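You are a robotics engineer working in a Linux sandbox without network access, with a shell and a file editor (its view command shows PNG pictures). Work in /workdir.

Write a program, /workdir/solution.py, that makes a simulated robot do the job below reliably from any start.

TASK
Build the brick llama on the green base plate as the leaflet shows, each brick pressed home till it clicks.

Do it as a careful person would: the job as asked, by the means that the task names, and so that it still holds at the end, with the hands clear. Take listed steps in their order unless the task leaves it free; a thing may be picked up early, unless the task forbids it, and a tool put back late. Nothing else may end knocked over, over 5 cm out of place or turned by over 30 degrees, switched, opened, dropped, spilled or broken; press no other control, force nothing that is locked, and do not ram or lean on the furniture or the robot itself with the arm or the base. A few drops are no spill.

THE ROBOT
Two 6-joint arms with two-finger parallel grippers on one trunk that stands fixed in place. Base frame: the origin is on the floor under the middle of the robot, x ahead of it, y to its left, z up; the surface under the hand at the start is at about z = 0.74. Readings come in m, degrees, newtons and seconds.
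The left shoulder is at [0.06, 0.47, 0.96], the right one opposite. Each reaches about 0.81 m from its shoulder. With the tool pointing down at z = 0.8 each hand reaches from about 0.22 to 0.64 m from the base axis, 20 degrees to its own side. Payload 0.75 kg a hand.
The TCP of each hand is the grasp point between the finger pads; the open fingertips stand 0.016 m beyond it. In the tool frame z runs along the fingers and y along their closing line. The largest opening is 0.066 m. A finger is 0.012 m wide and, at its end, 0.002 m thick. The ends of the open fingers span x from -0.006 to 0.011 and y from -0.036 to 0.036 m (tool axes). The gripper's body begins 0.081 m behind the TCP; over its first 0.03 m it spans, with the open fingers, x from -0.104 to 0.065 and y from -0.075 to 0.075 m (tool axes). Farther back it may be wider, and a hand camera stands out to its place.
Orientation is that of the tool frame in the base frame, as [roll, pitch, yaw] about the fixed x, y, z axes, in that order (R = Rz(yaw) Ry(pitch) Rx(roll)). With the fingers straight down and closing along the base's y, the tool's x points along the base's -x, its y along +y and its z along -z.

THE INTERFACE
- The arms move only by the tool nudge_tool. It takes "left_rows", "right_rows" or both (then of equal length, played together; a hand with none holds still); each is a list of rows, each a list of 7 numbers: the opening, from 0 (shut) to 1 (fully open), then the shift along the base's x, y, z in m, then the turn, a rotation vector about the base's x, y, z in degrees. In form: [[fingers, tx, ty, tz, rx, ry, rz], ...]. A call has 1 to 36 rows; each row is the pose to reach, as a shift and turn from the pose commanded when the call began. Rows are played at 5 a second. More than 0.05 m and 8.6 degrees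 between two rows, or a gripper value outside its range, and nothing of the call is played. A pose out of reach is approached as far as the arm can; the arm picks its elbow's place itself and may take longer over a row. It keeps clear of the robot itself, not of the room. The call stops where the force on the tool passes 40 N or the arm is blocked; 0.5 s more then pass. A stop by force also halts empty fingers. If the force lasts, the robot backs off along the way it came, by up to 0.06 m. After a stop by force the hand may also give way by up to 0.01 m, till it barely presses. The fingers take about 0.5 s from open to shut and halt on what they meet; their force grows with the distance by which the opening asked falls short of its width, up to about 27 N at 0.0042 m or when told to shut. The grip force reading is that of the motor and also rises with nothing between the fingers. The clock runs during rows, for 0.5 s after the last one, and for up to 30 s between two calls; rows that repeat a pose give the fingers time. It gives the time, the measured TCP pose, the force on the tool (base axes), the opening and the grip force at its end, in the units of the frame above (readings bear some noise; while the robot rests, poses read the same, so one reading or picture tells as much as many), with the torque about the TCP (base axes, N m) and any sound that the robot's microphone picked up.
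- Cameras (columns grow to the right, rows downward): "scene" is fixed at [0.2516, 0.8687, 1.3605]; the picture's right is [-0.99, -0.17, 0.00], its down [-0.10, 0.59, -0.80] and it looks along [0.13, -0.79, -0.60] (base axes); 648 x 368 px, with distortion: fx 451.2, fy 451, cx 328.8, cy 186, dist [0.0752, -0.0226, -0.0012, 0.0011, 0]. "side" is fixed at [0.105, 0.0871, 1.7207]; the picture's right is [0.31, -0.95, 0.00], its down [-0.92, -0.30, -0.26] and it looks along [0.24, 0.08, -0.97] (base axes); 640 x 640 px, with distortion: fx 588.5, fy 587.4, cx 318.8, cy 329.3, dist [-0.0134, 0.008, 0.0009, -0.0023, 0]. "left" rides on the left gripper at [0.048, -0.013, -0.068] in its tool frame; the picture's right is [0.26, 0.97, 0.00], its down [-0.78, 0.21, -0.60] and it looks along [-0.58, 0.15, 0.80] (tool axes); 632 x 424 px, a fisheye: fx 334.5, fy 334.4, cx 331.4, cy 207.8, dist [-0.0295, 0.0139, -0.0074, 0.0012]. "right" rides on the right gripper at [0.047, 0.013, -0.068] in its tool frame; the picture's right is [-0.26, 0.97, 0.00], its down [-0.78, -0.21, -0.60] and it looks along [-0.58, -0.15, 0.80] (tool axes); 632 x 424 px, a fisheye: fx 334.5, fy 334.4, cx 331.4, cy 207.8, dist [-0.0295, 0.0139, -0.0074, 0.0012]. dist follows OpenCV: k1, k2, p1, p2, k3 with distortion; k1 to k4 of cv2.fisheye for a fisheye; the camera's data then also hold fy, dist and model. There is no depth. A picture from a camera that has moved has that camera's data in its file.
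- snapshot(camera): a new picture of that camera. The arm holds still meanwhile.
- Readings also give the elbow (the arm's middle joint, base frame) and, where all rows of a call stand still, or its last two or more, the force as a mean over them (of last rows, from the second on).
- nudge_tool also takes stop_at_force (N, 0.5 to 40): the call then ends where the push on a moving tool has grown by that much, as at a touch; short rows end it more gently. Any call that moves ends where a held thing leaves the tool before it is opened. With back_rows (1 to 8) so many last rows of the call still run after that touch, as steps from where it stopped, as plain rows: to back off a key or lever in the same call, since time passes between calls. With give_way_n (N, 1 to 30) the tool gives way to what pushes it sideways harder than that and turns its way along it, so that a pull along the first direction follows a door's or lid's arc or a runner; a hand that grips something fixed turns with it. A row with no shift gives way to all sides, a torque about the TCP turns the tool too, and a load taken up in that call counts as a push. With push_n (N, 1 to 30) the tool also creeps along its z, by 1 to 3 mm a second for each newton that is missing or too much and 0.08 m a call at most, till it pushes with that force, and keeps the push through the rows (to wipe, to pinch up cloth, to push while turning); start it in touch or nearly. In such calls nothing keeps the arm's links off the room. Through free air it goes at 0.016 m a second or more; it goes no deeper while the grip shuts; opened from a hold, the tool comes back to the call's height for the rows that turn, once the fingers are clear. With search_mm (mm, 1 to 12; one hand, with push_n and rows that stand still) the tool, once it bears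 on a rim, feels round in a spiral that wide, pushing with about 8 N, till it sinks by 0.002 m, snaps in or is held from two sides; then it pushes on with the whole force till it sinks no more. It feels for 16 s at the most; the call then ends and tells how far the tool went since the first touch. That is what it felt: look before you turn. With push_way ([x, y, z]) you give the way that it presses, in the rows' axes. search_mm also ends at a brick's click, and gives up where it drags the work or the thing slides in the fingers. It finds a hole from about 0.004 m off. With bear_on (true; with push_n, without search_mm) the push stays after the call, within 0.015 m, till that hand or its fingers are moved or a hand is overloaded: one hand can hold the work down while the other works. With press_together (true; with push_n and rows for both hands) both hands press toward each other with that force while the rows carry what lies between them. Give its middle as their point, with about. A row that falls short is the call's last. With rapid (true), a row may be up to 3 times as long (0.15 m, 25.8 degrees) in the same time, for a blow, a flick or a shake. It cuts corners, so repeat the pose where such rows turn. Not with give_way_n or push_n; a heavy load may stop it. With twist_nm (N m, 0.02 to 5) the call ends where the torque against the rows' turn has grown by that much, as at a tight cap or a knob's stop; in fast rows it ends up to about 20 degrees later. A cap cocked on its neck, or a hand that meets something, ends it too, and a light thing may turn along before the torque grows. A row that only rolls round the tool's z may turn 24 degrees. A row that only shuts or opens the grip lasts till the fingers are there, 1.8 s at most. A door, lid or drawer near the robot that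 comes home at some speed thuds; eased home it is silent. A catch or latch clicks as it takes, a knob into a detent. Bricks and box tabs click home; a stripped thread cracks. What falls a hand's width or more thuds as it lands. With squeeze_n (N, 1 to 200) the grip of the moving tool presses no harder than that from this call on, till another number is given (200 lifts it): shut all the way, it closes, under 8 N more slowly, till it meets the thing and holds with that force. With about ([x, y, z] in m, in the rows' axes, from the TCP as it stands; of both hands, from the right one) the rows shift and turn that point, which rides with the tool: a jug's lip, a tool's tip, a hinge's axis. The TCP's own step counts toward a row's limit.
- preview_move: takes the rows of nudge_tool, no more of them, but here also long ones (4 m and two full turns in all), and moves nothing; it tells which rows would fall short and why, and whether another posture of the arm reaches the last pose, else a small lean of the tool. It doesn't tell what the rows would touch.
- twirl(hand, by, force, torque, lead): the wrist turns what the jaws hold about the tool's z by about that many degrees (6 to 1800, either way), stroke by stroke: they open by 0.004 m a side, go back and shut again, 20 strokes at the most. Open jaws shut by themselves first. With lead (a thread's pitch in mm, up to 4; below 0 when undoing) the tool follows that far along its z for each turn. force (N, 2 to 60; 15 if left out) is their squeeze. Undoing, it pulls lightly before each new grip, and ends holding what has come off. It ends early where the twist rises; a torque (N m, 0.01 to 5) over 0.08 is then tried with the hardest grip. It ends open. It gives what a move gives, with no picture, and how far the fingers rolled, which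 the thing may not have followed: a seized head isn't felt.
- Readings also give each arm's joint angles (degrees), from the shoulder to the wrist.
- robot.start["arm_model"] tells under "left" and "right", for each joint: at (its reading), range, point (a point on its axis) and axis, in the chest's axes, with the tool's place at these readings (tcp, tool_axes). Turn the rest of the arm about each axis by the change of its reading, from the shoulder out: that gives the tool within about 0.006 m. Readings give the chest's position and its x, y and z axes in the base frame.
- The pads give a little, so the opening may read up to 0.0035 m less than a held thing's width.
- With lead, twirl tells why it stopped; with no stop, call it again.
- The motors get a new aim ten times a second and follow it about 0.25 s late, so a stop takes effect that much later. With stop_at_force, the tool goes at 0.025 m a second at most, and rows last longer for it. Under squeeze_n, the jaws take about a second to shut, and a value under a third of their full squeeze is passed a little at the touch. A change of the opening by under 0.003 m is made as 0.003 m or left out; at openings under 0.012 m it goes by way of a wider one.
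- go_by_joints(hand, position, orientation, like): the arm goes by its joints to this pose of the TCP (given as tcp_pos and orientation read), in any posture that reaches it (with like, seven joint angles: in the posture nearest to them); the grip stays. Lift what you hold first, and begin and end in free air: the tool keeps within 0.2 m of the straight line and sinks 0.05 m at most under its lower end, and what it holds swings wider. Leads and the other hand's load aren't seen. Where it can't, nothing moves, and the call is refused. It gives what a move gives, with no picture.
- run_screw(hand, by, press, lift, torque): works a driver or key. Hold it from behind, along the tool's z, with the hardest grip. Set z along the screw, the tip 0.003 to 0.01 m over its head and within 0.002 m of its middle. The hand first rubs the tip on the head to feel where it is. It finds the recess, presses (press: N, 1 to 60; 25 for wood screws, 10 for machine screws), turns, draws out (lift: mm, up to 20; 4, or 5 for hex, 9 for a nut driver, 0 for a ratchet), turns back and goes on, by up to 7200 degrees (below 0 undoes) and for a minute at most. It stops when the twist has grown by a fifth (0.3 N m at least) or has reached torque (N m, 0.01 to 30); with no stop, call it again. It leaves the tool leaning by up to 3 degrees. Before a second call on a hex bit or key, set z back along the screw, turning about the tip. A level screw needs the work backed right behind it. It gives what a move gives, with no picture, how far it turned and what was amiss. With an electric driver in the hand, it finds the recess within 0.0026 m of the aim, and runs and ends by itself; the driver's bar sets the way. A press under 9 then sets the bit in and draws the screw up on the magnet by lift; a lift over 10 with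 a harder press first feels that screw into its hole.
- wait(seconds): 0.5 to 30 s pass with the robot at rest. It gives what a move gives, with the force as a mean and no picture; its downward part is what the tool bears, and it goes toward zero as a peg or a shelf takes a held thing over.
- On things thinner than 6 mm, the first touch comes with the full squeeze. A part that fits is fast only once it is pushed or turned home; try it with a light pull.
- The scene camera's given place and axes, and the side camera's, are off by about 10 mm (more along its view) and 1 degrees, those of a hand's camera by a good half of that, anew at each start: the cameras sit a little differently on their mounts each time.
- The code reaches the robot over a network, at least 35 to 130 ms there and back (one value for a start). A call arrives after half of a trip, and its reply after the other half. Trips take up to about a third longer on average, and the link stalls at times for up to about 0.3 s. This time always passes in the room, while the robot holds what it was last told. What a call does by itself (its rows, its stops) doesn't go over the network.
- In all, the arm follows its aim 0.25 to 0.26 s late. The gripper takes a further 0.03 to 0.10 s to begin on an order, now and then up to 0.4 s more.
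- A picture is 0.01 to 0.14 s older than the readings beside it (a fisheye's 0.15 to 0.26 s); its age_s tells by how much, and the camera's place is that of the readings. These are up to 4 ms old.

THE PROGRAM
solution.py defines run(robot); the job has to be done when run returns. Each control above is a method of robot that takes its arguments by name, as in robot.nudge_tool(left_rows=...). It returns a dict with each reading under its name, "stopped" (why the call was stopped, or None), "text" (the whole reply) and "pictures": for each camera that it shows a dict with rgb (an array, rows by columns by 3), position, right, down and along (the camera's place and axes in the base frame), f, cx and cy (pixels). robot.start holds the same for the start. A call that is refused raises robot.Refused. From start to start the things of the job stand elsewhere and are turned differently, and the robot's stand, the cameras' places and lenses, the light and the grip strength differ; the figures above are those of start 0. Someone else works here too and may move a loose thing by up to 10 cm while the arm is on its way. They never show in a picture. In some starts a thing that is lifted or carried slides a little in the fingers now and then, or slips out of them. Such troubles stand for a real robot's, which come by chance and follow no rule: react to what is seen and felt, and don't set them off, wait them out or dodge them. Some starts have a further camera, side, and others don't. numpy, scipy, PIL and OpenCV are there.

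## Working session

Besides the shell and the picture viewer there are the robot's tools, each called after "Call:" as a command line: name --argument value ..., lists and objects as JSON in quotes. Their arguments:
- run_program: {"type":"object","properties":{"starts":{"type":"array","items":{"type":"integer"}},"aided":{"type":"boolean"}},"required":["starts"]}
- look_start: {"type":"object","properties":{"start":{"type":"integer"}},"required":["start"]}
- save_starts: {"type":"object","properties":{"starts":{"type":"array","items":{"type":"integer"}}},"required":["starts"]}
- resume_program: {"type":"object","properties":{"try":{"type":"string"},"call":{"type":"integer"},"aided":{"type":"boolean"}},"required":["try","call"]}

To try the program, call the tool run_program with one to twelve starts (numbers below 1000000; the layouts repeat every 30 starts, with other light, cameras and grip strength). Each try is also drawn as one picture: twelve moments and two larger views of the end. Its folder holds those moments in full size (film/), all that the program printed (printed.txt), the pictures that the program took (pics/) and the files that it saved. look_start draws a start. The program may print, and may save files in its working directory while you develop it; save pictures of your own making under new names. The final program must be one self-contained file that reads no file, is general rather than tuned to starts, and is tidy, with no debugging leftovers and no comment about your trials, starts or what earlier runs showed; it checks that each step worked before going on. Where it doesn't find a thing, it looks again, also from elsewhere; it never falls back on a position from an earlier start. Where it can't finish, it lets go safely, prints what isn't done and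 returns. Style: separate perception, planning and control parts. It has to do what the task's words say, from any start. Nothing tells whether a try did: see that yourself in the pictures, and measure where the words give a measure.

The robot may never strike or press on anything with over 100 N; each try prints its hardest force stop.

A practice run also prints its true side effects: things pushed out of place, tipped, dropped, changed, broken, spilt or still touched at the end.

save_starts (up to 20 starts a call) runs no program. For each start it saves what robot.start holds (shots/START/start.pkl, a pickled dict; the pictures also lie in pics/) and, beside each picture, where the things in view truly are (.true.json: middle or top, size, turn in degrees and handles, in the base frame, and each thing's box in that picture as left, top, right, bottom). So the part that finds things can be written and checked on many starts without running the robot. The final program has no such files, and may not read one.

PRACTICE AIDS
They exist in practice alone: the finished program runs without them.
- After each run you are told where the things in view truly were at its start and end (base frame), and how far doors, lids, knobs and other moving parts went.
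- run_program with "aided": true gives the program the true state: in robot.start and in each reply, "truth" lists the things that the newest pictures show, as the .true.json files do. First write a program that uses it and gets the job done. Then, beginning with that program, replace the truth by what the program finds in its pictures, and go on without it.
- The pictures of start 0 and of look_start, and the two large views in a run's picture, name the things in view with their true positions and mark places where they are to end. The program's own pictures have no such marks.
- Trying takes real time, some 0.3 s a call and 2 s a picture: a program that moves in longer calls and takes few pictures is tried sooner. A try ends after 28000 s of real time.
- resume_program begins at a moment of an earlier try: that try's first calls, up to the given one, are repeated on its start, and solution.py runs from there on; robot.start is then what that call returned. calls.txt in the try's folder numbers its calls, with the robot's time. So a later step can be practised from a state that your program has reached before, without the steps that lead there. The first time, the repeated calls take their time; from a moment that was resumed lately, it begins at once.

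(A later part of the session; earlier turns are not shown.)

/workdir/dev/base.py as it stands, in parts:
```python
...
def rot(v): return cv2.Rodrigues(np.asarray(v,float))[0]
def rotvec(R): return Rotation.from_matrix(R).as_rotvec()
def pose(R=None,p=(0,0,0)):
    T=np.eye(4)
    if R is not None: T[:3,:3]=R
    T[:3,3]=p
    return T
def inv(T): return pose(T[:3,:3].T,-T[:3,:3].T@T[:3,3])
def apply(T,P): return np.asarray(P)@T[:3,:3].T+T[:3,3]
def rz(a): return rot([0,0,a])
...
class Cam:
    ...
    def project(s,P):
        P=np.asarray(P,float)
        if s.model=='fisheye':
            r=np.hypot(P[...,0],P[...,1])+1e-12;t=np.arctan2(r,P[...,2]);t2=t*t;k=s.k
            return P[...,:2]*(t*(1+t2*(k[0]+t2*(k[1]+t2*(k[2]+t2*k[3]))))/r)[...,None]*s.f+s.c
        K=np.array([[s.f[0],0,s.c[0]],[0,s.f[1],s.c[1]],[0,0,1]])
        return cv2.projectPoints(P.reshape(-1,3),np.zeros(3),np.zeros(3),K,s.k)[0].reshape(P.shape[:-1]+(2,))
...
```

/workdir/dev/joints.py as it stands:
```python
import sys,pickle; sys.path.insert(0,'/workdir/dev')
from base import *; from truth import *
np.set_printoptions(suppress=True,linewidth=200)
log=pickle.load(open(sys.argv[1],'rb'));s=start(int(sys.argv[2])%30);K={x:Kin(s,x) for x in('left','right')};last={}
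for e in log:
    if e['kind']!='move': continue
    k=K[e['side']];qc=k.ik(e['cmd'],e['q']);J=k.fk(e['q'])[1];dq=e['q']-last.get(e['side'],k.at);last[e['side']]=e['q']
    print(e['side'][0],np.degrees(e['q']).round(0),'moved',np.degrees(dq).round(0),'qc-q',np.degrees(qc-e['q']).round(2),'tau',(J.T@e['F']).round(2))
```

Call:
run_program --starts '[0]' --aided true

```text
start 0: the program ran to its end; ended at 195 s after 163 calls; force stops 0; side effects: none; picture: runs/005_start0/film.png
truly, at the start (base frame, m): green base plate middle [0.509, 0.143, 0.751], turned 171.0 degrees; brown two-by-two brick middle [0.399, 0.068, 0.758], turned -172.0 degrees; brown two-by-two brick middle [0.36, 0.121, 0.758], turned 7.0 degrees; white two-by-two brick middle [0.282, -0.053, 0.758], turned 20.0 degrees; white two-by-two brick middle [0.461, -0.059, 0.758], turned -169.0 degrees; white two-by-six brick middle [0.484, 0.274, 0.758], turned 88.0 degrees; white two-by-two sloped brick middle [0.341, 0.238, 0.758], turned -89.0 degrees; red two-by-two brick middle [0.568, 0.225, 0.758], turned -22.0 degrees; white two-by-three brick middle [0.566, -0.081, 0.758], turned 69.0 degrees; yellow round brick middle [0.287, 0.06, 0.758], turned -114.0 degrees; pink two-by-two brick middle [0.331, 0.294, 0.758], turned 152.0 degrees; white two-by-two brick middle [0.431, 0.406, 0.756], turned 171.0 degrees; beige two-by-three brick middle [0.567, 0.008, 0.758], turned 119.0 degrees; white two-by-two sloped brick middle [0.273, 0.419, 0.752], turned 176.0 degrees; brown one-by-two brick middle [0.413, 0.325, 0.758], turned -163.0 degrees; folded teal t-shirt middle [0.455, -0.24, 0.771], turned -89.0 degrees
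truly, at the end (base frame, m): green base plate middle [0.509, 0.143, 0.751], turned 171.0 degrees; brown two-by-two brick middle [0.399, 0.068, 0.758], turned -172.0 degrees; brown two-by-two brick middle [0.36, 0.121, 0.758], turned 7.0 degrees; white two-by-two brick middle [0.282, -0.053, 0.758], turned 20.0 degrees; white two-by-two brick middle [0.461, -0.059, 0.758], turned -169.0 degrees; white two-by-six brick middle [0.484, 0.274, 0.758], turned 88.0 degrees; white two-by-two sloped brick middle [0.341, 0.238, 0.758], turned -89.0 degrees; red two-by-two brick middle [0.568, 0.225, 0.758], turned -22.0 degrees; white two-by-three brick middle [0.566, -0.081, 0.758], turned 69.0 degrees; yellow round brick middle [0.287, 0.06, 0.758], turned -114.0 degrees; pink two-by-two brick middle [0.331, 0.294, 0.758], turned 152.0 degrees; white two-by-two brick middle [0.431, 0.406, 0.756], turned 171.0 degrees; beige two-by-three brick middle [0.567, 0.008, 0.758], turned 119.0 degrees; white two-by-two sloped brick middle [0.273, 0.419, 0.752], turned 176.0 degrees; brown one-by-two brick middle [0.413, 0.325, 0.758], turned -163.0 degrees; folded teal t-shirt middle [0.455, -0.24, 0.771], turned -89.0 degrees
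.15 -0.09  0.  ] 0.0659 158.2 
l [0.463  0.1475 0.8199] err [-5.6  3.  -9.6] [0.3 1.  0.1] F [-0.7   0.9  -1.3  -0.07 -0.16 -0.01] 0.0659 159.3 
l [0.4631 0.1475 0.8201] err [-4.8  2.3 -9.2] [0.1 0.8 0.1] F [-0.5  -0.3  -1.   -0.09 -0.12  0.  ] 0.0659 160.2 
l [0.4621 0.1484 0.8199] err [-5.1  2.5 -9.2] [0.1 0.8 0. ] F [ 1.1   0.   -1.   -0.14 -0.09 -0.02] 0.0659 161.2 
l [0.461  0.1492 0.8195] err [-5.4  2.6 -9.3] [0.2 0.9 0.1] F [-0.1  -0.1  -1.3  -0.12 -0.06  0.01] 0.0659 162.2 
l [0.462  0.1486 0.82  ] err [-5.9  3.4 -9.3] [ 0.4  1.1 -0.2] F [ 0.1  -1.3  -0.9   0.11  0.09 -0.01] 0.0659 163.2 
l [0.4628 0.1473 0.8205] err [-6.5  3.6 -9.3] [ 0.5  1.2 -0.1] F [-0.1  -0.6  -0.1   0.09  0.1  -0.01] 0.0659 164.1 
l [0.4654 0.1462 0.8213] err [-5.3  3.9 -8.9] [ 0.6  0.9 -0. ] F [ 0.6   0.2  -0.6   0.05  0.13  0.02] 0.0659 165.2 
l [0.4665 0.1451 0.8216] err [-4.9  3.6 -8.9] [ 0.4  0.7 -0.1] F [ 2.3  -2.5  -0.9   0.09  0.1  -0.02] 0.0659 166.1 
l [0.4666 0.1451 0.8216] err [-5.5  4.3 -9.2] [ 0.6  1.  -0. ] F [ 0.   -0.6  -0.7   0.05  0.04 -0.06] 0.0659 167.1 
l [0.4679 0.1436 0.8222] err [-4.9  3.5 -8.8] [ 0.4  0.8 -0.1] F [ 3.2  -3.6   0.2   0.11  0.11  0.  ] 0.0659 168.1 
l [0.4679 0.1436 0.8222] err [-5.6  4.2 -9.1] [ 0.6  1.  -0. ] F [ 0.8  -0.7  -0.8   0.08  0.06 -0.01] 0.0659 169.0 
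l [0.4677 0.1439 0.8222] err [-3.7  2.4 -8.3] [ 0.1  0.4 -0.1] F [ 0.6  -0.4  -0.8  -0.15 -0.06  0.03] 0.0659 170.0 
l [0.4661 0.1443 0.8215] err [-3.9  1.3 -8.5] [-0.2  0.5 -0.2] F [ 2.9  -1.8  -1.1  -0.07 -0.08  0.03] 0.0659 171.0 
l [0.3497 0.2974 0.9964] err [-0.3 -2.6 -3.6] [-0.5  1.   0. ] F [ 5.7  -2.6   1.3  -0.03 -0.13  0.01] 0.0659 173.4 
r [ 0.3764 -0.0534  0.9108] err [-2.1 -5.4  4.2] [0.1 1.  0.3] F [-3.4  -4.8   0.2  -0.19  0.08 -0.03] 0.0659 176.3 
r [0.3884 0.0179 0.866 ] err [-1.1 -3.6  4.2] [-0.2 -0.6  0.3] F [ -5.1  -10.2   -0.6    0.14  -0.08   0.06] 0.0659 179.3 
r [0.4308 0.0039 0.8266] err [ -5.2  -5.6 -12.7] [-0.7  2.1  0.4] F [ 2.6   3.8  -1.6  -0.14  0.1   0.06] 0.0659 182.6 
r [0.3492 0.0303 0.9168] err [ 0.2 -3.7  4.7] [-0.3 -0.6  0.7] F [ -4.3  -12.1   -2.     0.1   -0.08   0.04] 0.0659 186.0 
r [ 0.3535 -0.0533  0.919 ] err [-1.6 -1.4 -8.4] [-0.8  1.1  0.3] F [ 2.7   6.3  -1.4  -0.07  0.02 -0.05] 0.0659 189.0 
r [ 0.4849 -0.0481  0.8682] err [-2.  -0.7  3.1] [-0.6  2.1  0.7] F [-10.3   -6.8    0.5    0.13  -0.1   -0.09] 0.0659 192.6 
r [ 0.3506 -0.2971  1.0034] err [0.6 2.9 3.4] [1.  1.8 0.5] F [ 4.2   2.5   1.2   0.09 -0.11 -0.03] 0.0659 195.4
```

```bash
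cd /workdir; python3 dev/joints.py runs/005_start0/log.pkl 0 | sed -n '12,97p' | sed 's/  */ /g' | awk 'NR<=29{print} NR>29{sub(/^l \[[^]]*\] moved \[[^]]*\]/,""); print}'; python3 -c "
import pickle,numpy as np,cv2
log=[e for e in pickle.load(open('runs/005_start0/log.pkl','rb')) if e['kind']=='pic']
I=[e['pic']['rgb'] for e in log if e['tag']=='grip'];O=[e['pic']['rgb'] for e in log if e['tag']=='own']
I=[i[::-1,::-1] for i in I]
M=np.vstack([np.hstack([I[0],I[3],I[4]]),np.hstack([I[5],O[1],O[2]])])
cv2.imwrite('v/a.png',(255*(M[...,::-1]/255)**0.6).astype(np.uint8))"
```

```text
l [36. 44. 65. -1. 69. 31.] moved [-12. 21. -27. -0. 4. -78.] qc-q [-0.11 1.14 -2.09 -0.25 0.93 -0.01] tau [ 0.3 0.96 2.58 0.08 1.82 -0.02]
l [ 45. 47. 48. -18. 88. 101.] moved [ 9. 3. -17. -17. 19. 70.] qc-q [-0.24 0.69 -1.52 0.65 0.42 -0.11] tau [-1.13 0.98 2.76 0.04 2.28 0.01]
l [29. 52. 36. 8. 97. 63.] moved [-16. 5. -12. 26. 9. -38.] qc-q [-0.25 1.23 -2.43 0.61 1.1 -0.1 ] tau [ 0.47 1.42 2.14 -0.06 1.7 0.01]
l [ 20. 41. 67. 30. 75. -96.] moved [ -9. -11. 31. 22. -22. -159.] qc-q [ 0.2 -0.24 0.11 -0.32 -1.51 -0.24] tau [ 0.67 0.38 2.24 -0.32 1.67 0.04]
l [ 40. 46. 49. -4. 85. -99.] moved [ 20. 6. -18. -34. 11. -3.] qc-q [ 0.37 -0.65 1.04 -0.86 -2.05 0.13] tau [-0.58 1.29 2.92 -0.15 2.22 -0.02]
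l [ 19. 11. 112. 39. 40. -69.] moved [-21. -35. 62. 42. -46. 30.] qc-q [ 0.32 -1.66 0.44 -0.35 -1.62 0.67] tau [-0.57 0.18 -1.9 0.14 -1.05 -0.06]
l [39. 40. 72. -6. 63. 47.] moved [ 20. 29. -40. -45. 23. 116.] qc-q [ 0.18 1.24 -2.38 0.11 1.38 0.18] tau [-0.49 0.78 2.16 -0.04 1.33 -0. ]
l [ 33. 34. 71. 10. 70. -48.] moved [ -7. -6. -1. 16. 7. -95.] qc-q [ 0.26 -2.12 -0.17 -0.98 -0.89 0.37] tau [-0.42 2.08 1.48 -0.33 0.16 0.01]
l [38. 37. 67. -1. 72. 18.] moved [ 5. 3. -4. -11. 2. 65.] qc-q [ 0.17 0.77 -1.4 -0.46 0.58 0.23] tau [-0.53 0.49 2.11 -0.14 1.48 0.01]
l [40. 43. 56. -1. 81. 90.] moved [ 2. 6. -11. -0. 10. 72.] qc-q [-0.26 0.34 -0.75 0.99 0.02 -0.36] tau [-0.49 0.66 2.33 -0.23 1.79 0. ]
l [36. 41. 59. -1. 82. 63.] moved [ -4. -2. 3. 0. 0. -27.] qc-q [-0.23 -1.46 -1.19 0.31 1.01 -0.44] tau [-0.02 -0.56 -2.76 -0.03 -2.35 0.03]
l [ 28. 46. 47. 11. 87. -86.] moved [ -8. 6. -11. 12. 5. -149.] qc-q [ 0.11 -0.73 1.01 -0.55 -1.88 -0.33] tau [ 0.92 1.29 2.75 0.05 2.12 -0.01]
l [ 36. 52. 49. 1. 80. -22.] moved [ 8. 6. 2. -10. -7. 64.] qc-q [ 0.41 0.71 -1.43 -1.05 0.38 0.79] tau [-0.06 1.09 2.7 0.03 2.09 0.03]
l [33. 41. 58. 1. 84. 34.] moved [ -2. -11. 9. 0. 4. 56.] qc-q [-0.08 -1.33 -1.41 -0.06 1.23 0.6 ] tau [ 0.22 -0.64 -2.75 0.05 -2.32 0.01]
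l [ 50. 26. 99. -35. 38. 66.] moved [ 16. -14. 40. -36. -46. 32.] qc-q [ 0.11 -1.45 -0.46 -0.23 0.34 0.32] tau [ 0.33 0.42 -1.61 -0.16 -0.94 0. ]
l [ 35. 23. 102. -3. 31. 7.] moved [-15. -3. 4. 32. -7. -59.] qc-q [ 0.16 -1.45 -0.5 -1.4 0.69 1.23] tau [ 0.38 0.82 -1.47 0.03 -1.06 -0.03]
l [35. 53. 36. 4. 91. 94.] moved [ 0. 30. -66. 7. 61. 86.] qc-q [-0.46 1.21 -2.53 1.12 1.05 0.13] tau [ 0.05 1.56 2.95 -0.13 2.57 -0.03]
l [ 53. 46. 67. -34. 69. 96.] moved [ 18. -7. 31. -38. -23. 2.] qc-q [-0.04 -1.95 -0.71 0.34 0.4 -0.09] tau [ 1.06 0.37 -2.1 -0.08 -1.98 -0.01]
l [ 38. 49. 52. -3. 83. -58.] moved [ -16. 3. -15. 31. 14. -154.] qc-q [ 0.12 -0.08 -0.07 -0.93 -0.79 0.34] tau [0.01 1.13 2.66 0.11 1.95 0.03]
l [ 46. 44. 63. -16. 71. 83.] moved [ 9. -5. 11. -13. -12. 141.] qc-q [-0.15 0.31 -1.92 0.52 0.99 -0.21] tau [-0.48 1.31 2.18 0.14 1.23 -0.02]
l [ 47. 17. 116. -45. 29. 75.] moved [ 1. -27. 53. -29. -42. -8.] qc-q [-0.21 -1.37 -0.41 0.72 0.37 -0.71] tau [ 0.85 0.3 -1.94 -0.11 -1.02 0.04]
l [35. 47. 53. 3. 81. 75.] moved [-12. 30. -63. 48. 52. -0.] qc-q [-0.42 0.99 -2.09 0.71 0.99 -0.14] tau [ 0.25 0.13 1.13 -0.03 1.11 -0.02]
l [41. 41. 60. -9. 79. 77.] moved [ 5. -6. 7. -11. -2. 2.] qc-q [-0.02 -1.65 -0.95 0.26 0.48 -0.25] tau [ 0.12 -0.87 -3. -0.11 -2.23 0.03]
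l [ 33. 9. 118. 11. 21. -15.] moved [ -8. -32. 58. 19. -58. -92.] qc-q [ 0.34 -1.33 0.07 -2.5 -0.82 2.64] tau [ 0.34 0.45 -1.64 0.03 -0.78 -0.07]
l [ 54. 56. 39. -30. 90. 99.] moved [ 21. 47. -79. -41. 68. 113.] qc-q [-0.28 1.64 -3.83 0.79 1.58 -0.72] tau [-1.73 1.74 2.91 0.04 2.47 -0.03]
l [ 38. 46. 46. -0. 90. -39.] moved [ -16. -11. 8. 30. 0. -137.] qc-q [ 0.2 0.25 -0.58 -0.96 -0.21 0.31] tau [0.21 0.78 2.05 0.08 1.7 0.03]
l [40. 35. 87. -7. 45. 24.] moved [ 2. -10. 41. -6. -45. 63.] qc-q [ 0.2 -1.4 -0.85 -0.76 0.26 0.92] tau [-0.25 0.68 -1.86 -0.11 -1.38 0. ]
l [40. 35. 87. -7. 45. 24.] moved [ 0. -0. 0. -0. -0. 0.] qc-q [ 0.19 -1.35 -1.01 -0.74 0.38 0.9 ] tau [-0.53 0.54 -1.68 -0.21 -1.18 -0. ]
l [40. 35. 88. -6. 45. 24.] moved [-0. -0. 0. 0. -0. -0.] qc-q [ 0.21 -1.23 -1.26 -0.81 0.63 0.95] tau [ 0.02 0.58 -1.36 -0.06 -1. -0.03]
 qc-q [ 0.24 -1.2 -1.25 -0.69 0.66 0.66] tau [-0.23 0.35 -1.46 -0.09 -0.98 -0.01]
 qc-q [ 0.27 -1.15 -1.26 -0.66 0.62 0.52] tau [-0.12 0.53 -1.11 0.05 -0.86 0.06]
 qc-q [ 0.27 -1.15 -1.2 -0.62 0.54 0.35] tau [ 0.08 0.84 0.03 0.1 -0.28 0.03]
 qc-q [ 0.25 -1.11 -1.22 -0.42 0.67 0.34] tau [-0.31 0.55 -0.6 -0.05 -0.51 0.05]
 qc-q [ 0.17 -1.08 -1.27 -0.35 0.78 0.26] tau [-0.32 0.26 -1.11 -0.09 -0.73 0.02]
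 qc-q [-0.12 -1.06 -1.29 -0.35 0.78 0.27] tau [ 0.43 0.54 -0.85 0.1 -0.68 0.01]
 qc-q [-0.04 -1.11 -1.17 -0.35 0.71 0.25] tau [ 0.63 1.03 -0.07 0.14 -0.39 -0.02]
 qc-q [-0.13 -1.03 -1.22 -0.52 0.72 0.48] tau [ 0.2 0.67 -0.47 0. -0.53 -0.02]
 qc-q [-0.07 -0.99 -1.26 -0.52 0.73 0.49] tau [ 0.2 0.51 -0.4 -0.03 -0.47 -0.06]
 qc-q [-0.01 -1. -1.25 -0.62 0.76 0.48] tau [-0.14 1.02 -0.16 -0.06 -0.43 -0.03]
 qc-q [ 0.07 -0.97 -1.21 -0.7 0.71 0.76] tau [ 0.45 0.63 -0.3 0.07 -0.44 -0.02]
 qc-q [ 0.06 -0.93 -1.21 -0.74 0.69 0.93] tau [ 0.65 1.14 0.48 0.18 -0.09 0.01]
 qc-q [ 0.34 -0.91 -1.27 -0.73 0.84 0.66] tau [-0.32 0.83 -0.24 -0.07 -0.43 0.01]
 qc-q [ 0.2 -0.88 -1.25 -0.68 0.44 0.3 ] tau [0.12 1.06 0.63 0.12 0.02 0.03]
 qc-q [ 0.18 -0.67 -1.32 -0.62 0.54 0.23] tau [-0.04 0.64 0.08 0.09 -0.12 0.08]
 qc-q [ 0.19 -0.53 -1.25 -0.62 0.48 0.25] tau [-0.15 0.49 0.29 0.03 0.16 0.04]
 qc-q [ 0.22 -0.38 -1.19 -0.75 0.79 0.47] tau [ 0.33 0.3 -1.02 0.08 -0.7 0.04]
 qc-q [ 0.2 -0.22 -1.29 -0.68 0.97 0.39] tau [-0.15 -0.55 -1.63 -0.03 -0.8 0.04]
 qc-q [ 0.18 -0.05 -1.36 -0.59 0.88 0.3 ] tau [ 0.14 0.21 0.22 0.11 -0.05 0.03]
 qc-q [ 0.17 -0.37 -1.32 -0.67 0.55 0.45] tau [-0.49 0.03 -0.33 -0.11 -0.12 0.04]
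 qc-q [ 0.15 -0.65 -1.32 -0.64 0.64 0.51] tau [-0.15 0.5 -0.44 -0.09 -0.35 -0. ]
 qc-q [ 0.17 -0.88 -1.4 -0.41 1.01 0.36] tau [ 0.03 -0.3 -1.76 -0.09 -0.98 -0.03]
 qc-q [ 0.15 -1. -1.4 -0.4 0.98 0.34] tau [-0.1 0.99 -0.76 -0.01 -0.81 0.03]
 qc-q [ 0.14 -1.1 -1.46 -0.4 0.98 0.33] tau [ 0.01 1.18 0.27 0.04 -0.26 0.01]
 qc-q [ 0.1 -1.28 -1.35 -0.32 0.54 0.24] tau [-0.2 1.91 1.2 0. 0.14 -0. ]
 qc-q [ 0.09 -1.43 -1.25 -0.33 0.45 0.25] tau [ 0.29 1.08 -0.25 0.07 -0.43 -0.03]
 qc-q [ 0.12 -0.93 -1.31 -0.45 0.93 0.26] tau [-0.2 0.76 -0.45 -0.09 -0.58 -0.02]
 qc-q [ 0.1 -0.58 -1.4 -0.38 1.07 0.19] tau [ 0.66 -0.28 -1.57 0.13 -0.87 0.01]
 qc-q [ 0.12 -0.59 -1.06 -0.68 1.02 0.33] tau [ 0.33 -0.2 -1.47 0.02 -0.98 -0.01]
 qc-q [ 0.11 -0.53 -0.96 -0.68 0.95 0.4 ] tau [ 0.11 -0.46 -1.71 0.01 -1.06 0.02]
 qc-q [ 0.11 -0.47 -1.09 -0.56 0.96 0.28] tau [-0.49 -0.05 -1.41 -0.13 -0.86 0.02]
 qc-q [ 0.07 -0.52 -1.07 -0.49 0.84 0.17] tau [ 0.23 -0.14 -1.63 0.04 -1.08 -0. ]
 qc-q [ 0.03 -0.55 -0.9 -0.39 0.87 0.05] tau [ 0. 0.25 -1.29 -0.05 -1.02 0. ]
 qc-q [ 0.04 -0.54 -1.5 -0.44 0.64 0.3 ] tau [0. 0.84 0.5 0.05 0.04 0. ]
 qc-q [ 0.02 -0.48 -1.84 -0.47 0.98 0.22] tau [0.35 1.47 1.39 0.18 0.56 0.04]
 qc-q [ 0.02 -0.51 -1.34 -0.25 0.7 0.16] tau [-0.02 1.3 1.91 0.12 0.78 0.04]
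 qc-q [ 0.04 -0.51 -1.54 -0.37 0.63 0.17] tau [-0.1 0.54 0.84 -0.01 0.45 -0.02]
 qc-q [-0.02 -0.48 -1.29 -0.31 0.45 0.13] tau [0.3 1.38 1.95 0.13 0.78 0.01]
 qc-q [ 0.02 -0.49 -1.51 -0.5 0.55 0.2 ] tau [-0.01 0.83 1.35 -0.03 0.64 -0.04]
 qc-q [ 0.01 -0.47 -1.67 -0.15 0.72 -0.04] tau [-0.54 0.82 0.61 -0.09 0.23 0. ]
 qc-q [ 0.03 -0.41 -1.45 -0.26 1.06 0. ] tau [-0.14 -0.42 -1.77 -0.17 -0.93 -0.03]
 qc-q [ 0.03 -0.44 -1.19 -0.13 1.07 -0.11] tau [-0.23 -0.93 -1.98 -0.11 -0.98 0.02]
 qc-q [-0.01 -0.41 -1.2 -0.08 0.99 -0.09] tau [-0.27 -0.05 -0.88 -0.05 -0.67 0.03]
 qc-q [ 0. -0.4 -1.22 -0.47 0.66 0.1 ] tau [-0.13 0.66 0.61 -0.05 0.11 -0.01]
 qc-q [ 0.01 -0.39 -1.19 -0.47 0.92 0.11] tau [ 0.28 0.39 0.21 0.09 -0.08 0.01]
 qc-q [ 0.02 -0.34 -1.27 -0.52 0.94 0.15] tau [-0.33 0.24 -0.16 -0.07 -0.27 0. ]
 qc-q [-0.01 -0.38 -1.22 -0.5 0.78 0.1 ] tau [ 0.06 0.55 0.26 0.09 -0.07 0.03]
 qc-q [ 0.03 -0.35 -1.22 -0.55 0.49 0.48] tau [ 0.5 0.47 0.08 0.11 -0.02 -0.03]
 qc-q [-0.01 -0.32 -1.22 -0.53 0.31 0.32] tau [ 0.28 0.14 0.05 0.06 0.07 -0.02]
 qc-q [ 0.02 -0.31 -1.21 -0.2 0.45 0.12] tau [-0.3 0.4 0.2 -0.02 0.1 0.02]
 qc-q [ 0.01 -0.28 -1.3 -0.15 0.75 0.07] tau [ 0.29 0.14 -0.78 0.02 -0.49 -0.03]
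 qc-q [ 0.02 -0.29 -1.27 -0.15 0.44 0.08] tau [ 0.3 0.37 0.14 0.03 0.01 -0.07]
 qc-q [ 0.03 -0.28 -1.26 -0.24 0.7 0.16] tau [ 0.42 -0.61 -1.58 0.03 -0.79 -0.02]
 qc-q [ 0.03 -0.28 -1.26 -0.24 0.4 0.16] tau [ 0.03 0.37 -0.03 -0.02 -0.07 -0.02]
 qc-q [ 0.02 -0.29 -1.23 -0.17 1.14 0.1 ] tau [-0.06 0.18 -0.15 0.07 -0.24 0.06]
 qc-q [ 0.04 -0.31 -1.25 -0.61 1.36 0.43] tau [-0.24 -0. -0.96 -0.07 -0.7 0.04]
 qc-q [ 0.15 -0.72 0.12 -0.97 0. 0.36] tau [-0.24 -0.34 -2.16 -0.15 -1.37 0.01]
```

View /workdir/v/a.png

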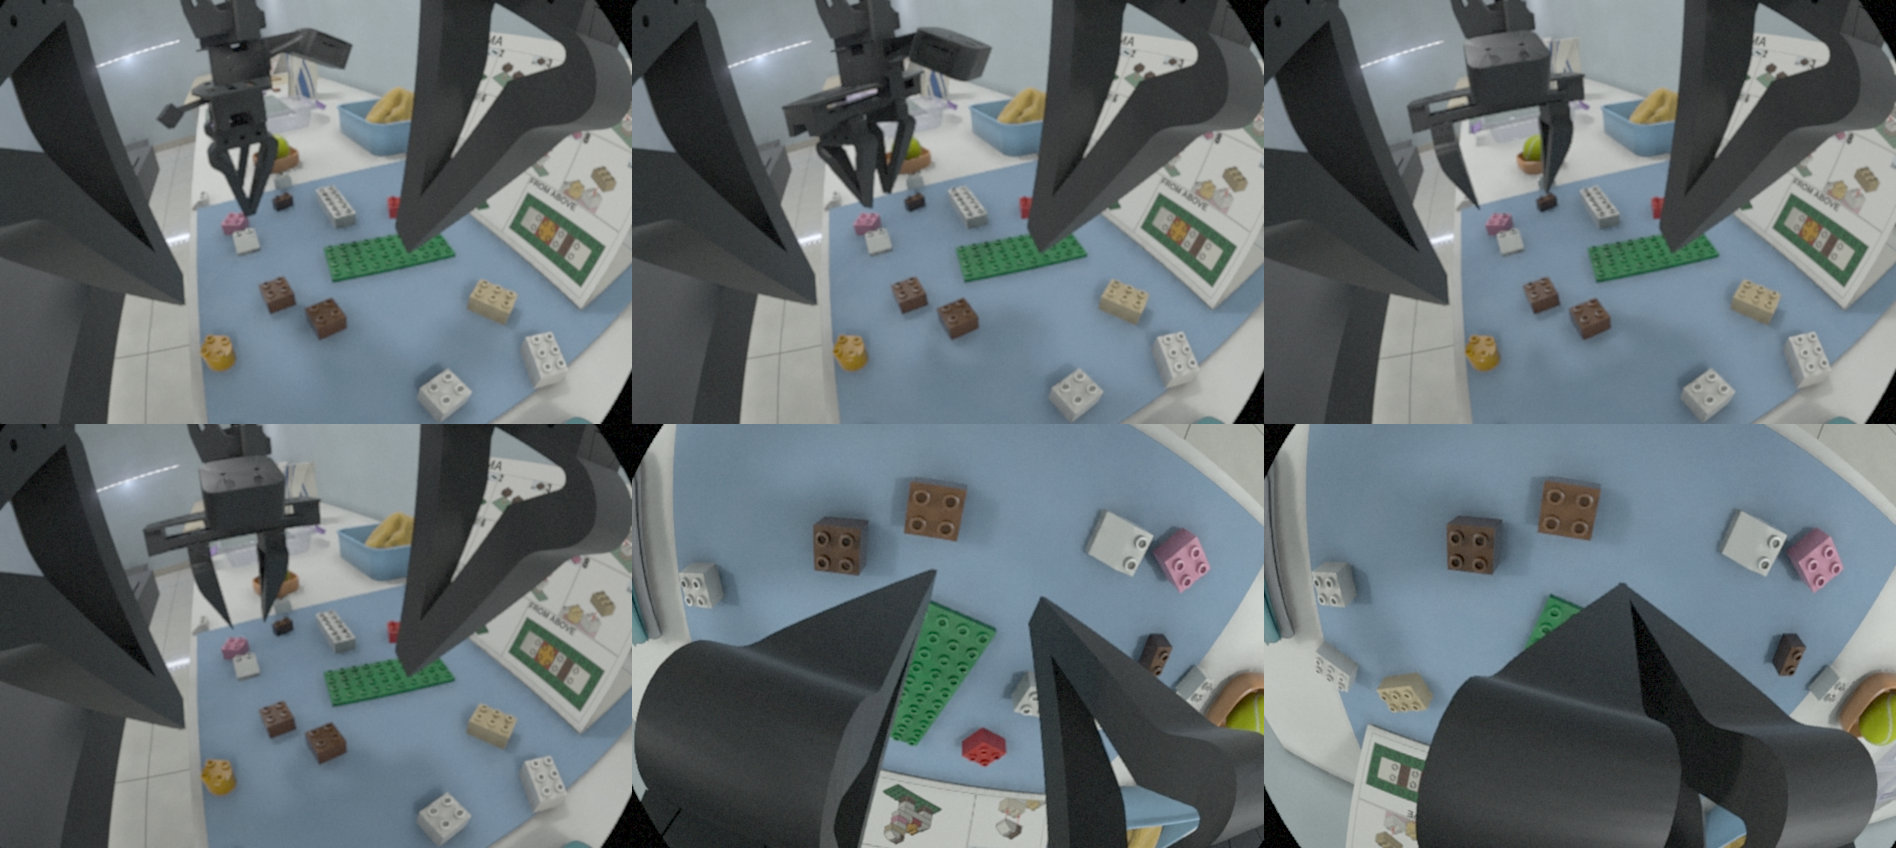

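```bash
cd /workdir; python3 -c "
import pickle,numpy as np,cv2
log=[e for e in pickle.load(open('runs/005_start0/log.pkl','rb')) if e['kind']=='pic' and e['tag']=='cal']
a=cv2.imread('runs/003_start0/pics/087_left.png');b=cv2.imread('runs/003_start0/pics/083_left.png')
def c(I,x,y,w=160): return cv2.resize(I[y:y+w,x:x+w],(424,424),interpolation=cv2.INTER_CUBIC)
I=[e['pic']['rgb'][...,::-1] for e in log]
M=np.vstack([np.hstack([c(a,60,0),c(b,430,20),c(b,230,140),c(b,0,20),np.zeros((424,200,3),np.uint8)]),np.hstack([I[0],I[5],I[14]])])
cv2.imwrite('v/a.png',(255*(M/255)**0.7).astype(np.uint8))"
```

```text
(no output)
```

View /workdir/v/a.png

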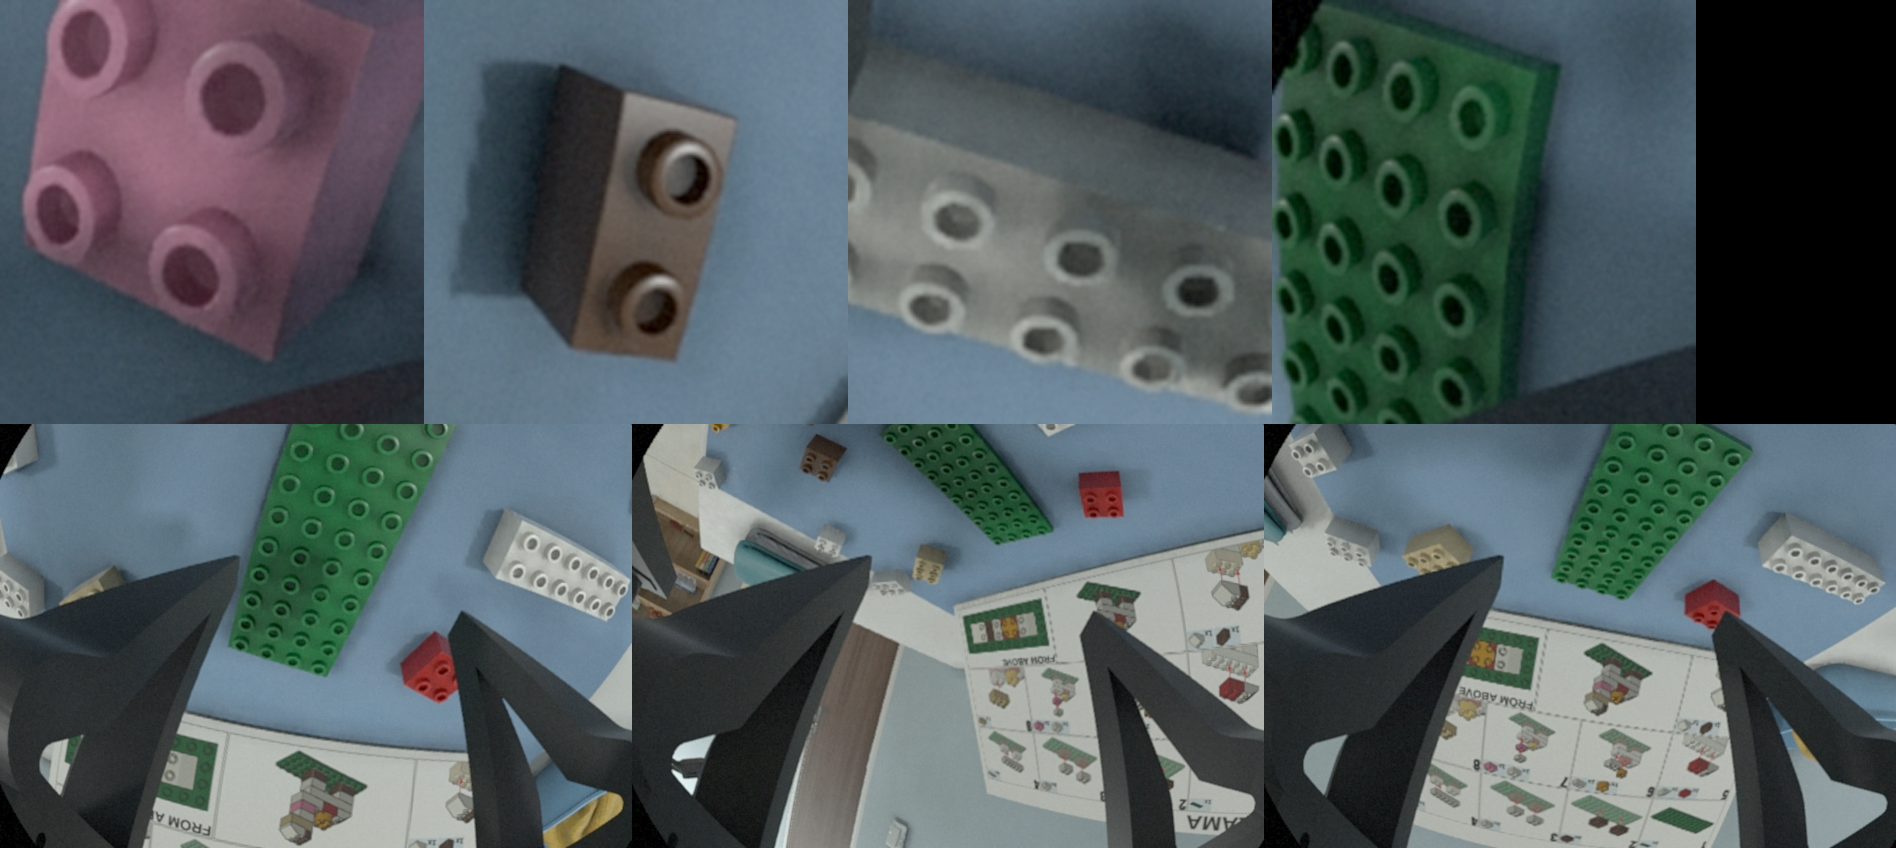

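```bash
cd /workdir; cat > dev/vis.py <<'E'
from base import *
from scipy.spatial import ConvexHull
PITCH=0.016
G=dict(H=0.0192,HP=0.0064,SH=0.0042,RO=0.0047,RI=0.003,GAP=0.0001,LIP=0.004)
EDGE,HOLE,RIM,FOOT=range(4)
def ring(c,r,n):
    a=np.arange(n)*2*np.pi/n;o=np.c_[np.cos(a),np.sin(a),0*a]
    return c+r*o,np.c_[-o[:,1],o[:,0],0*a],o
class Shape:
    def __init__(s,nx,ny,form='box',g=G):
        h=g['HP'] if form=='plate' else g['H'];a,b=nx*PITCH/2-g['GAP'],ny*PITCH/2-g['GAP'];s.h=h;s.form=form
        s.studs=np.array([[(i-(nx-1)/2)*PITCH,(j-(ny-1)/2)*PITCH,h] for i in range(1 if form=='slope' else nx) for j in range(ny)])
        E=[]
        if form=='round':
            for z in(0,h): E.append((*ring([0,0,z],a,36),EDGE))
            V=np.r_[E[0][0],E[1][0]]
        else:
            prof=[(-a,0),(a,0)]+([(a,g['LIP']),(0,h)] if form=='slope' else [(a,h)])+[(-a,h)]
            V=np.array([[x,y,z] for y in(-b,b) for x,z in prof]);n=len(prof)
            for i in range(n):
                for p,q in((i,(i+1)%n),(n+i,n+(i+1)%n),(i,n+i)):
                    d=V[q]-V[p];L=np.linalg.norm(d);m=max(1,int(L/0.0025));t=(np.arange(m)+0.5)/m
                    E.append((V[p]+t[:,None]*d,np.tile(d/L,(m,1)),np.zeros((m,3)),EDGE))
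        for c in s.studs:
            top=c+[0,0,g['SH']]
            E+=[(*ring(top,g['RI'],10),HOLE),(*ring(top,g['RO'],12),RIM),(*ring(c,g['RO'],12),FOOT)]
        s.V=V;s.planes=np.unique(ConvexHull(V).equations.round(7),axis=0)
        s.P,s.D,s.O=(np.concatenate([e[k] for e in E]) for k in range(3));s.K=np.concatenate([np.full(len(e[0]),e[3]) for e in E])
def hidden(P,eye,planes,shrink=0.0003):
    d0=P@planes[:,:3].T+planes[:,3]+shrink;d1=planes[:,:3]@eye+planes[:,3]+shrink
    with np.errstate(divide='ignore',invalid='ignore'): t=d0/(d0-d1)
    lo=np.where(d0>0,np.where(d1<0,t,2),0).max(1);hi=np.where((d0<=0)&(d1>0),t,1).min(1)
    return lo<hi
class Model:
    def __init__(s,parts):
        s.parts=parts
        s.P=np.concatenate([apply(T,p.P) for p,T in parts]);s.D=np.concatenate([p.D@T[:3,:3].T for p,T in parts]);s.O=np.concatenate([p.O@T[:3,:3].T for p,T in parts]);s.K=np.concatenate([p.K for p,T in parts])
        s.part=np.concatenate([np.full(len(p.P),i) for i,(p,T) in enumerate(parts)])
        s.solids=[p.planes@inv(T) for p,T in parts]
    def visible(s,T,blockers=()):
        eye=inv(T)[:3,3];v=eye-s.P;v/=np.linalg.norm(v,axis=1)[:,None]
        ok=(s.K!=FOOT)|((s.O*v).sum(1)>0.25)
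        for pl in s.solids+[b@T for b in blockers]:
            i=np.flatnonzero(ok);ok[i]=~hidden(s.P[i],eye,pl)
        return np.flatnonzero(ok)
def sample(img,uv):
    sh=uv.shape[:-1];m=uv.reshape(-1,2).astype(np.float32);n=len(m);w=1024;m=np.r_[m,np.zeros((-n%w,2),np.float32)].reshape(-1,w,2)
    o=cv2.remap(img,m,None,cv2.INTER_LINEAR,borderMode=cv2.BORDER_CONSTANT)
    return o.reshape(-1,*img.shape[2:])[:n].reshape(sh+img.shape[2:])
class Pic(Cam):
    def __init__(s,d,mask=None):
        super().__init__(d);s.log=np.log(cv2.GaussianBlur(s.rgb.astype(np.float32),(0,0),0.7)+20)
        h,w=s.rgb.shape[:2];m=np.zeros((h,w),np.uint8);m[3:-3,3:-3]=1
        if mask is not None: m&=mask
        s.ok=m.astype(np.float32)
def normals(pic,X,D):
    uv=pic.project(X);t=pic.project(X+1e-4*D)-uv;l=np.linalg.norm(t,axis=-1,keepdims=True)+1e-9;t=t/l
    return uv,np.stack([-t[...,1],t[...,0]],-1),t
def match(pic,model,T,idx,reach):
    X=apply(T,model.P[idx]);uv,n,t=normals(pic,X,model.D[idx]@T[:3,:3].T)
    keep=(sample(pic.ok,uv)>0.99)&(X[:,2]>0.005);idx,X,uv,n,t=idx[keep],X[keep],uv[keep],n[keep],t[keep]
    out=pic.project(X+1e-4*model.O[idx]@T[:3,:3].T)-uv;n=n*np.where((out*n).sum(1)<0,-1,1)[:,None]
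    s=np.arange(-reach-1,reach+1.01,0.5);base=uv[:,None]+s[None,:,None]*n[:,None]
    prof=sum(sample(pic.log,base+k*t[:,None]) for k in(-1,0,1))/3
    g=prof[:,2:]-prof[:,:-2];s=s[1:-1];lum=g.mean(2);K=model.K[idx][:,None]
    r=np.where(K==HOLE,lum,np.where(K==RIM,-lum,np.sqrt((g*g).mean(2))))
    peak=(r[:,1:-1]>=r[:,:-2])&(r[:,1:-1]>r[:,2:])
    j=np.argmax(np.where(peak,r[:,1:-1],0)*np.exp(-0.5*(s[1:-1]/(0.7*reach))**2),1)+1;i=np.arange(len(j))
    a,b,c=r[i,j-1],r[i,j],r[i,j+1];off=s[j]+0.25*(a-c)/np.minimum(a-2*b+c,-1e-6)
    w=np.where(peak[i,j-1],np.clip(b,0,None),0);w=w*w/(w*w+0.04**2)
    return idx,uv,n,np.clip(off,-reach,reach),w
def fit(pic,model,T,reaches=(8,6,4,3,2,2),sigma=(0.01,)*3+(0.1,)*3,blockers=(),weights=(1,1,0.6,0.3)):
    T0=T;W0=1/np.square(sigma)
    for reach in reaches:
        idx,uv,n,off,w=match(pic,model,T,model.visible(T,blockers),reach)
        if len(idx)<10: return T,None
        P=model.P[idx];w=w*np.array(weights)[model.K[idx]];goal=(uv*n).sum(1)+off
        for it in range(3):
            X=apply(T,P);u=pic.project(X);e=goal-(u*n).sum(1)
            Jx=np.stack([((pic.project(X+1e-5*T[:3,k])-u)*n).sum(1)*1e5 for k in range(3)],1);J=np.c_[Jx,np.cross(P,Jx)]
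            ww=w/(1+(e/(0.25*reach*(2,1.3,1)[it]))**2)**2/(0.5*reach)**2
            D=inv(T)@T0;x0=np.r_[D[:3,3],rotvec(D[:3,:3])]
            H=J.T@(J*ww[:,None])+np.diag(W0);x=np.linalg.solve(H,J.T@(ww*e)+W0*x0);T=T@pose(rot(x[3:]),x[:3])
    return T,dict(idx=idx,e=e,w=w,uv=uv,n=n,off=off,H=H,q=(w*(np.abs(e)<1)).sum()/np.array(weights)[model.K[idx]].sum())
def draw(pic,model,T,img=None,blockers=(),k=2):
    img=cv2.resize((255*(pic.rgb[...,::-1]/255)**0.7).astype(np.uint8),None,fx=k,fy=k,interpolation=cv2.INTER_CUBIC) if img is None else img
    idx=model.visible(T,blockers);X=apply(T,model.P[idx])
    for u,K,x in zip(pic.project(X),model.K[idx],X):
        if x[2]>0: cv2.circle(img,tuple(((u+0.5)*k*16-8).astype(int).tolist()),12,[(0,0,255),(0,255,255),(255,0,255),(255,255,0)][K],-1,cv2.LINE_AA,4)
    return img
def tpose(t):
    return pose(rz(np.radians(t['yaw'])),[*t['centre'][:2],t['foot_top_z'][0]])
E
cat > dev/cal1.py <<'E'
import sys,pickle; sys.path.insert(0,'/workdir/dev')
from vis import *
from scipy.optimize import minimize
np.set_printoptions(suppress=True,linewidth=200)
log=[e for e in pickle.load(open('runs/005_start0/log.pkl','rb')) if e['kind']=='pic' and e['tag'] in('cal','step')]
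pl=Shape(10,4,'plate');M=Model([(pl,np.eye(4))]);TP=pose(rz(np.radians(171)),[0.509,0.143,0.746])
out=[];ims=[]
for k,e in enumerate(log):
    pic=Pic(e['pic']);T0=inv(pic.T)@TP
    L=pic.log;green=np.clip((L[...,1]-np.maximum(L[...,0],L[...,2]))*8,0,1).astype(np.float32)
    gx,gy=np.meshgrid(np.linspace(-.076,.076,20),np.linspace(-.028,.028,6));Pin=np.c_[gx.ravel(),gy.ravel(),gx.ravel()*0+0.0064]
    Pout=pl.P[(pl.K==0)&(pl.P[:,2]>0.006)][::3]*[1.06,1.18,1]
    best=[]
    for dx in np.arange(-.03,.031,.004):
        for dy in np.arange(-.03,.031,.004):
            for a in np.radians([-6,-3,0,3,6]):
                T=T0@pose(rz(a),[dx,dy,0]);best.append((sample(green,pic.project(apply(T,Pin))).mean()-sample(green,pic.project(apply(T,Pout))).mean(),T))
    best.sort(key=lambda b:-b[0]);res=[fit(pic,M,T,(10,8,6,6,4,4,3,2,2)) for _,T in best[:8]];T,I=max(res,key=lambda r:r[1]['q'] if r[1] else 0)
    Tc=TP@inv(T);Tt=Tc@inv(pic.T)@e['T'];E=inv(e['T'])@Tt
    print(k,e['side'][0],e['tag'],'q%.2f'%I['q'],len(I['e']),'base dp',((Tt-e['T'])[:3,3]*1e3).round(1),'rot',np.degrees(rotvec(Tt[:3,:3]@e['T'][:3,:3].T)).round(1),'tool rot',np.degrees(rotvec(E[:3,:3])).round(1))
    out.append(dict(e=e,T=T,q=I['q']))
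    if k in(0,3,5,27): ims.append(draw(pic,M,T))
pickle.dump(out,open('dev/cal.pkl','wb'))
cv2.imwrite('v/a.png',np.vstack([np.hstack([i[:600,150:1100] for i in ims[:2]]),np.hstack([i[:600,150:1100] for i in ims[2:]])]))
E
time python3 dev/cal1.py
```

```text
0 l cal q0.79 1008 base dp [-2.7 -5.4 -2. ] rot [-0.7  0.8  2.9] tool rot [ 0.7  0.8 -3. ]
1 l cal q0.76 1141 base dp [ 1.5 -1.8 -4.4] rot [-1.   0.9  2.5] tool rot [-0.9  1.3 -2.3]
2 l cal q0.83 926 base dp [-0.3 -5.2 -0.3] rot [-0.7  1.   2. ] tool rot [ 0.4  1.2 -2. ]
3 l cal q0.66 1210 base dp [-5.1  3.7  1.4] rot [-2.5  1.2  2.5] tool rot [-0.8 -2.8 -2.3]
4 l cal q0.85 946 base dp [-3.3  8.  -1.9] rot [-2.5  1.9  2.3] tool rot [-0.6 -3.1 -2.3]
5 l cal q0.65 1172 base dp [-1.6 -0.2  2.6] rot [-2.6  1.4  2.7] tool rot [ 0.5 -1.8 -3.5]
6 l cal q0.76 1166 base dp [-1.3 -5.  -2.9] rot [-0.7  0.9  3. ] tool rot [ 0.2  1.  -3.1]
7 l cal q0.79 1120 base dp [-6.2  1.3 -0.4] rot [-2.3  1.3  2.6] tool rot [ 1.3 -2.1 -2.8]
8 l cal q0.78 1039 base dp [-3.8 -5.7 -0.9] rot [-0.8  1.2  2.8] tool rot [ 1.   0.8 -2.9]
9 l cal q0.66 1241 base dp [ 1.3 -4.2 -2.5] rot [-0.7  1.1  2.4] tool rot [-0.4  1.3 -2.4]
10 l cal q0.76 1078 base dp [-0.4 -6.4 -1.7] rot [-0.4  1.   2.5] tool rot [-0.1  1.1 -2.5]
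11 l cal q0.78 1271 base dp [-6.4  5.4 -0.4] rot [-2.4  1.1  2.3] tool rot [-0.3 -2.7 -2.2]
12 l cal q0.82 941 base dp [-6.7 -0.1 -1.5] rot [-2.1  1.1  2.6] tool rot [ 2.1 -1.2 -2.6]
13 l cal q0.75 981 base dp [-2.3 -6.4 -0.3] rot [-0.7  1.2  2.6] tool rot [ 0.7  1.3 -2.6]
14 l cal q0.64 1238 base dp [ 0.3 -2.6 -2.9] rot [-1.3  1.2  3.8] tool rot [-0.6  1.1 -4. ]
15 l cal q0.66 1071 base dp [-1.8 -1.8 -1.2] rot [-1.8  1.2  3.4] tool rot [ 0.6  0.1 -4. ]
16 l cal q0.70 1199 base dp [ 1.1 -3.1 -1.6] rot [-0.9  0.9  2. ] tool rot [-0.2  1.3 -2.1]
17 l cal q0.46 1331 base dp [-0.3 -1.3  0.3] rot [-3.1  1.9  3.6] tool rot [-0.3  3.3 -3.8]
18 l cal q0.84 1216 base dp [-7.7  4.1 -1.7] rot [-2.2  1.2  2.6] tool rot [ 1.1 -2.4 -2.4]
19 l cal q0.67 1294 base dp [ 1.3 -3.5 -4. ] rot [-1.   1.2  3.1] tool rot [-0.6  1.6 -3. ]
20 l cal q0.65 1253 base dp [ 0.3 -1.3 -1.4] rot [-1.3  1.1  3.9] tool rot [-0.9  1.  -4. ]
21 l cal q0.73 1209 base dp [ 1.4 -4.3 -1.8] rot [-0.7  1.   2.4] tool rot [-0.   1.3 -2.4]
22 l cal q0.76 1139 base dp [ 0.4 -4.7 -3.2] rot [-0.7  1.1  2.7] tool rot [-0.4  1.4 -2.7]
23 l cal q0.61 1167 base dp [-1.6 -1.5  1.7] rot [-1.8  1.6  3.1] tool rot [ 0.4  0.1 -3.9]
24 l cal q0.65 1307 base dp [ 2.9 -1.1 -5.1] rot [-1.1  1.3  2.7] tool rot [-1.4  1.7 -2.3]
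25 l cal q0.81 1074 base dp [-6.9  3.2 -0.4] rot [-2.5  1.4  2.3] tool rot [ 2.  -2.1 -2.2]
26 l step q0.72 1249 base dp [-2.2 -4.1 -2.7] rot [-0.8  1.2  3.4] tool rot [ 0.3  0.8 -3.6]
27 l step q0.70 1253 base dp [-2.5 -3.9 -2.7] rot [-0.9  1.1  3.4] tool rot [ 0.5  0.7 -3.6]
28 l step q0.73 1248 base dp [-2.  -3.9 -2.7] rot [-0.9  1.1  3.4] tool rot [ 0.5  0.7 -3.6]
29 l step q0.74 1211 base dp [-2.4 -4.1 -2.7] rot [-1.   1.1  3.4] tool rot [ 0.5  0.7 -3.6]
30 l step q0.71 1236 base dp [-2.3 -4.1 -2.6] rot [-0.9  1.1  3.4] tool rot [ 0.4  0.7 -3.6]
31 l step q0.74 1230 base dp [-2.  -3.9 -2.5] rot [-1.   1.2  3.4] tool rot [ 0.5  0.8 -3.6]
32 l step q0.71 1236 base dp [-2.3 -3.6 -2.7] rot [-0.7  1.1  3.4] tool rot [ 0.3  0.8 -3.6]
33 l step q0.73 1230 base dp [-2.1 -4.3 -2.9] rot [-0.8  1.1  3.4] tool rot [ 0.3  0.7 -3.6]
34 l step q0.72 1221 base dp [-2.1 -3.9 -2.9] rot [-0.9  1.   3.4] tool rot [ 0.3  0.6 -3.6]
35 l step q0.70 1255 base dp [-2.1 -4.1 -2.6] rot [-0.9  1.2  3.5] tool rot [ 0.4  0.8 -3.6]
36 l step q0.72 1253 base dp [-2.2 -4.  -2.4] rot [-0.9  1.2  3.4] tool rot [ 0.5  0.8 -3.6]
37 l step q0.74 1159 base dp [-1.9 -4.  -2.8] rot [-1.   1.   3.3] tool rot [ 0.4  0.6 -3.6]
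38 l step q0.71 1212 base dp [-2.  -4.3 -2.8] rot [-0.9  1.   3.4] tool rot [ 0.3  0.7 -3.6]
39 l step q0.71 1250 base dp [-2.1 -4.2 -2.6] rot [-1.   1.1  3.4] tool rot [ 0.5  0.7 -3.6]
40 l step q0.74 1229 base dp [-2.1 -4.2 -2.8] rot [-0.7  1.1  3.5] tool rot [ 0.3  0.8 -3.6]
41 l step q0.72 1184 base dp [-1.9 -3.8 -2.6] rot [-1.   1.1  3.4] tool rot [ 0.4  0.6 -3.6]
42 r cal q0.51 1345 base dp [ 0.7 -3.8 -1.1] rot [ 1.2 -1.5 -0.4] tool rot [ 0.5 -1.9  0.2]
43 r cal q0.57 1054 base dp [ 0.4 -1.7  2.9] rot [-0.1 -3.8 -1.4] tool rot [-0.6 -3.6  1.7]
44 r cal q0.32 1342 base dp [ 7.   2.2 17.4] rot [-4.5  0.7  1.5] tool rot [ 1.1  4.2 -2. ]
45 r cal q0.49 981 base dp [ 2.  -2.3  4.1] rot [-0.1 -3.7 -1.5] tool rot [-0.7 -3.4  1.9]
46 r cal q0.34 1339 base dp [-5.8 24.1  2.8] rot [-2.2 -3.4 -2.6] tool rot [ 4.6 -1.3  0.1]
47 r cal q0.27 1320 base dp [  2.3 -30.7  -5. ] rot [ 2.7 -1.6 -4.4] tool rot [ 4.8 -1.4  1.8]
real	0m23.559s
user	0m23.395s
sys	0m0.228s
```

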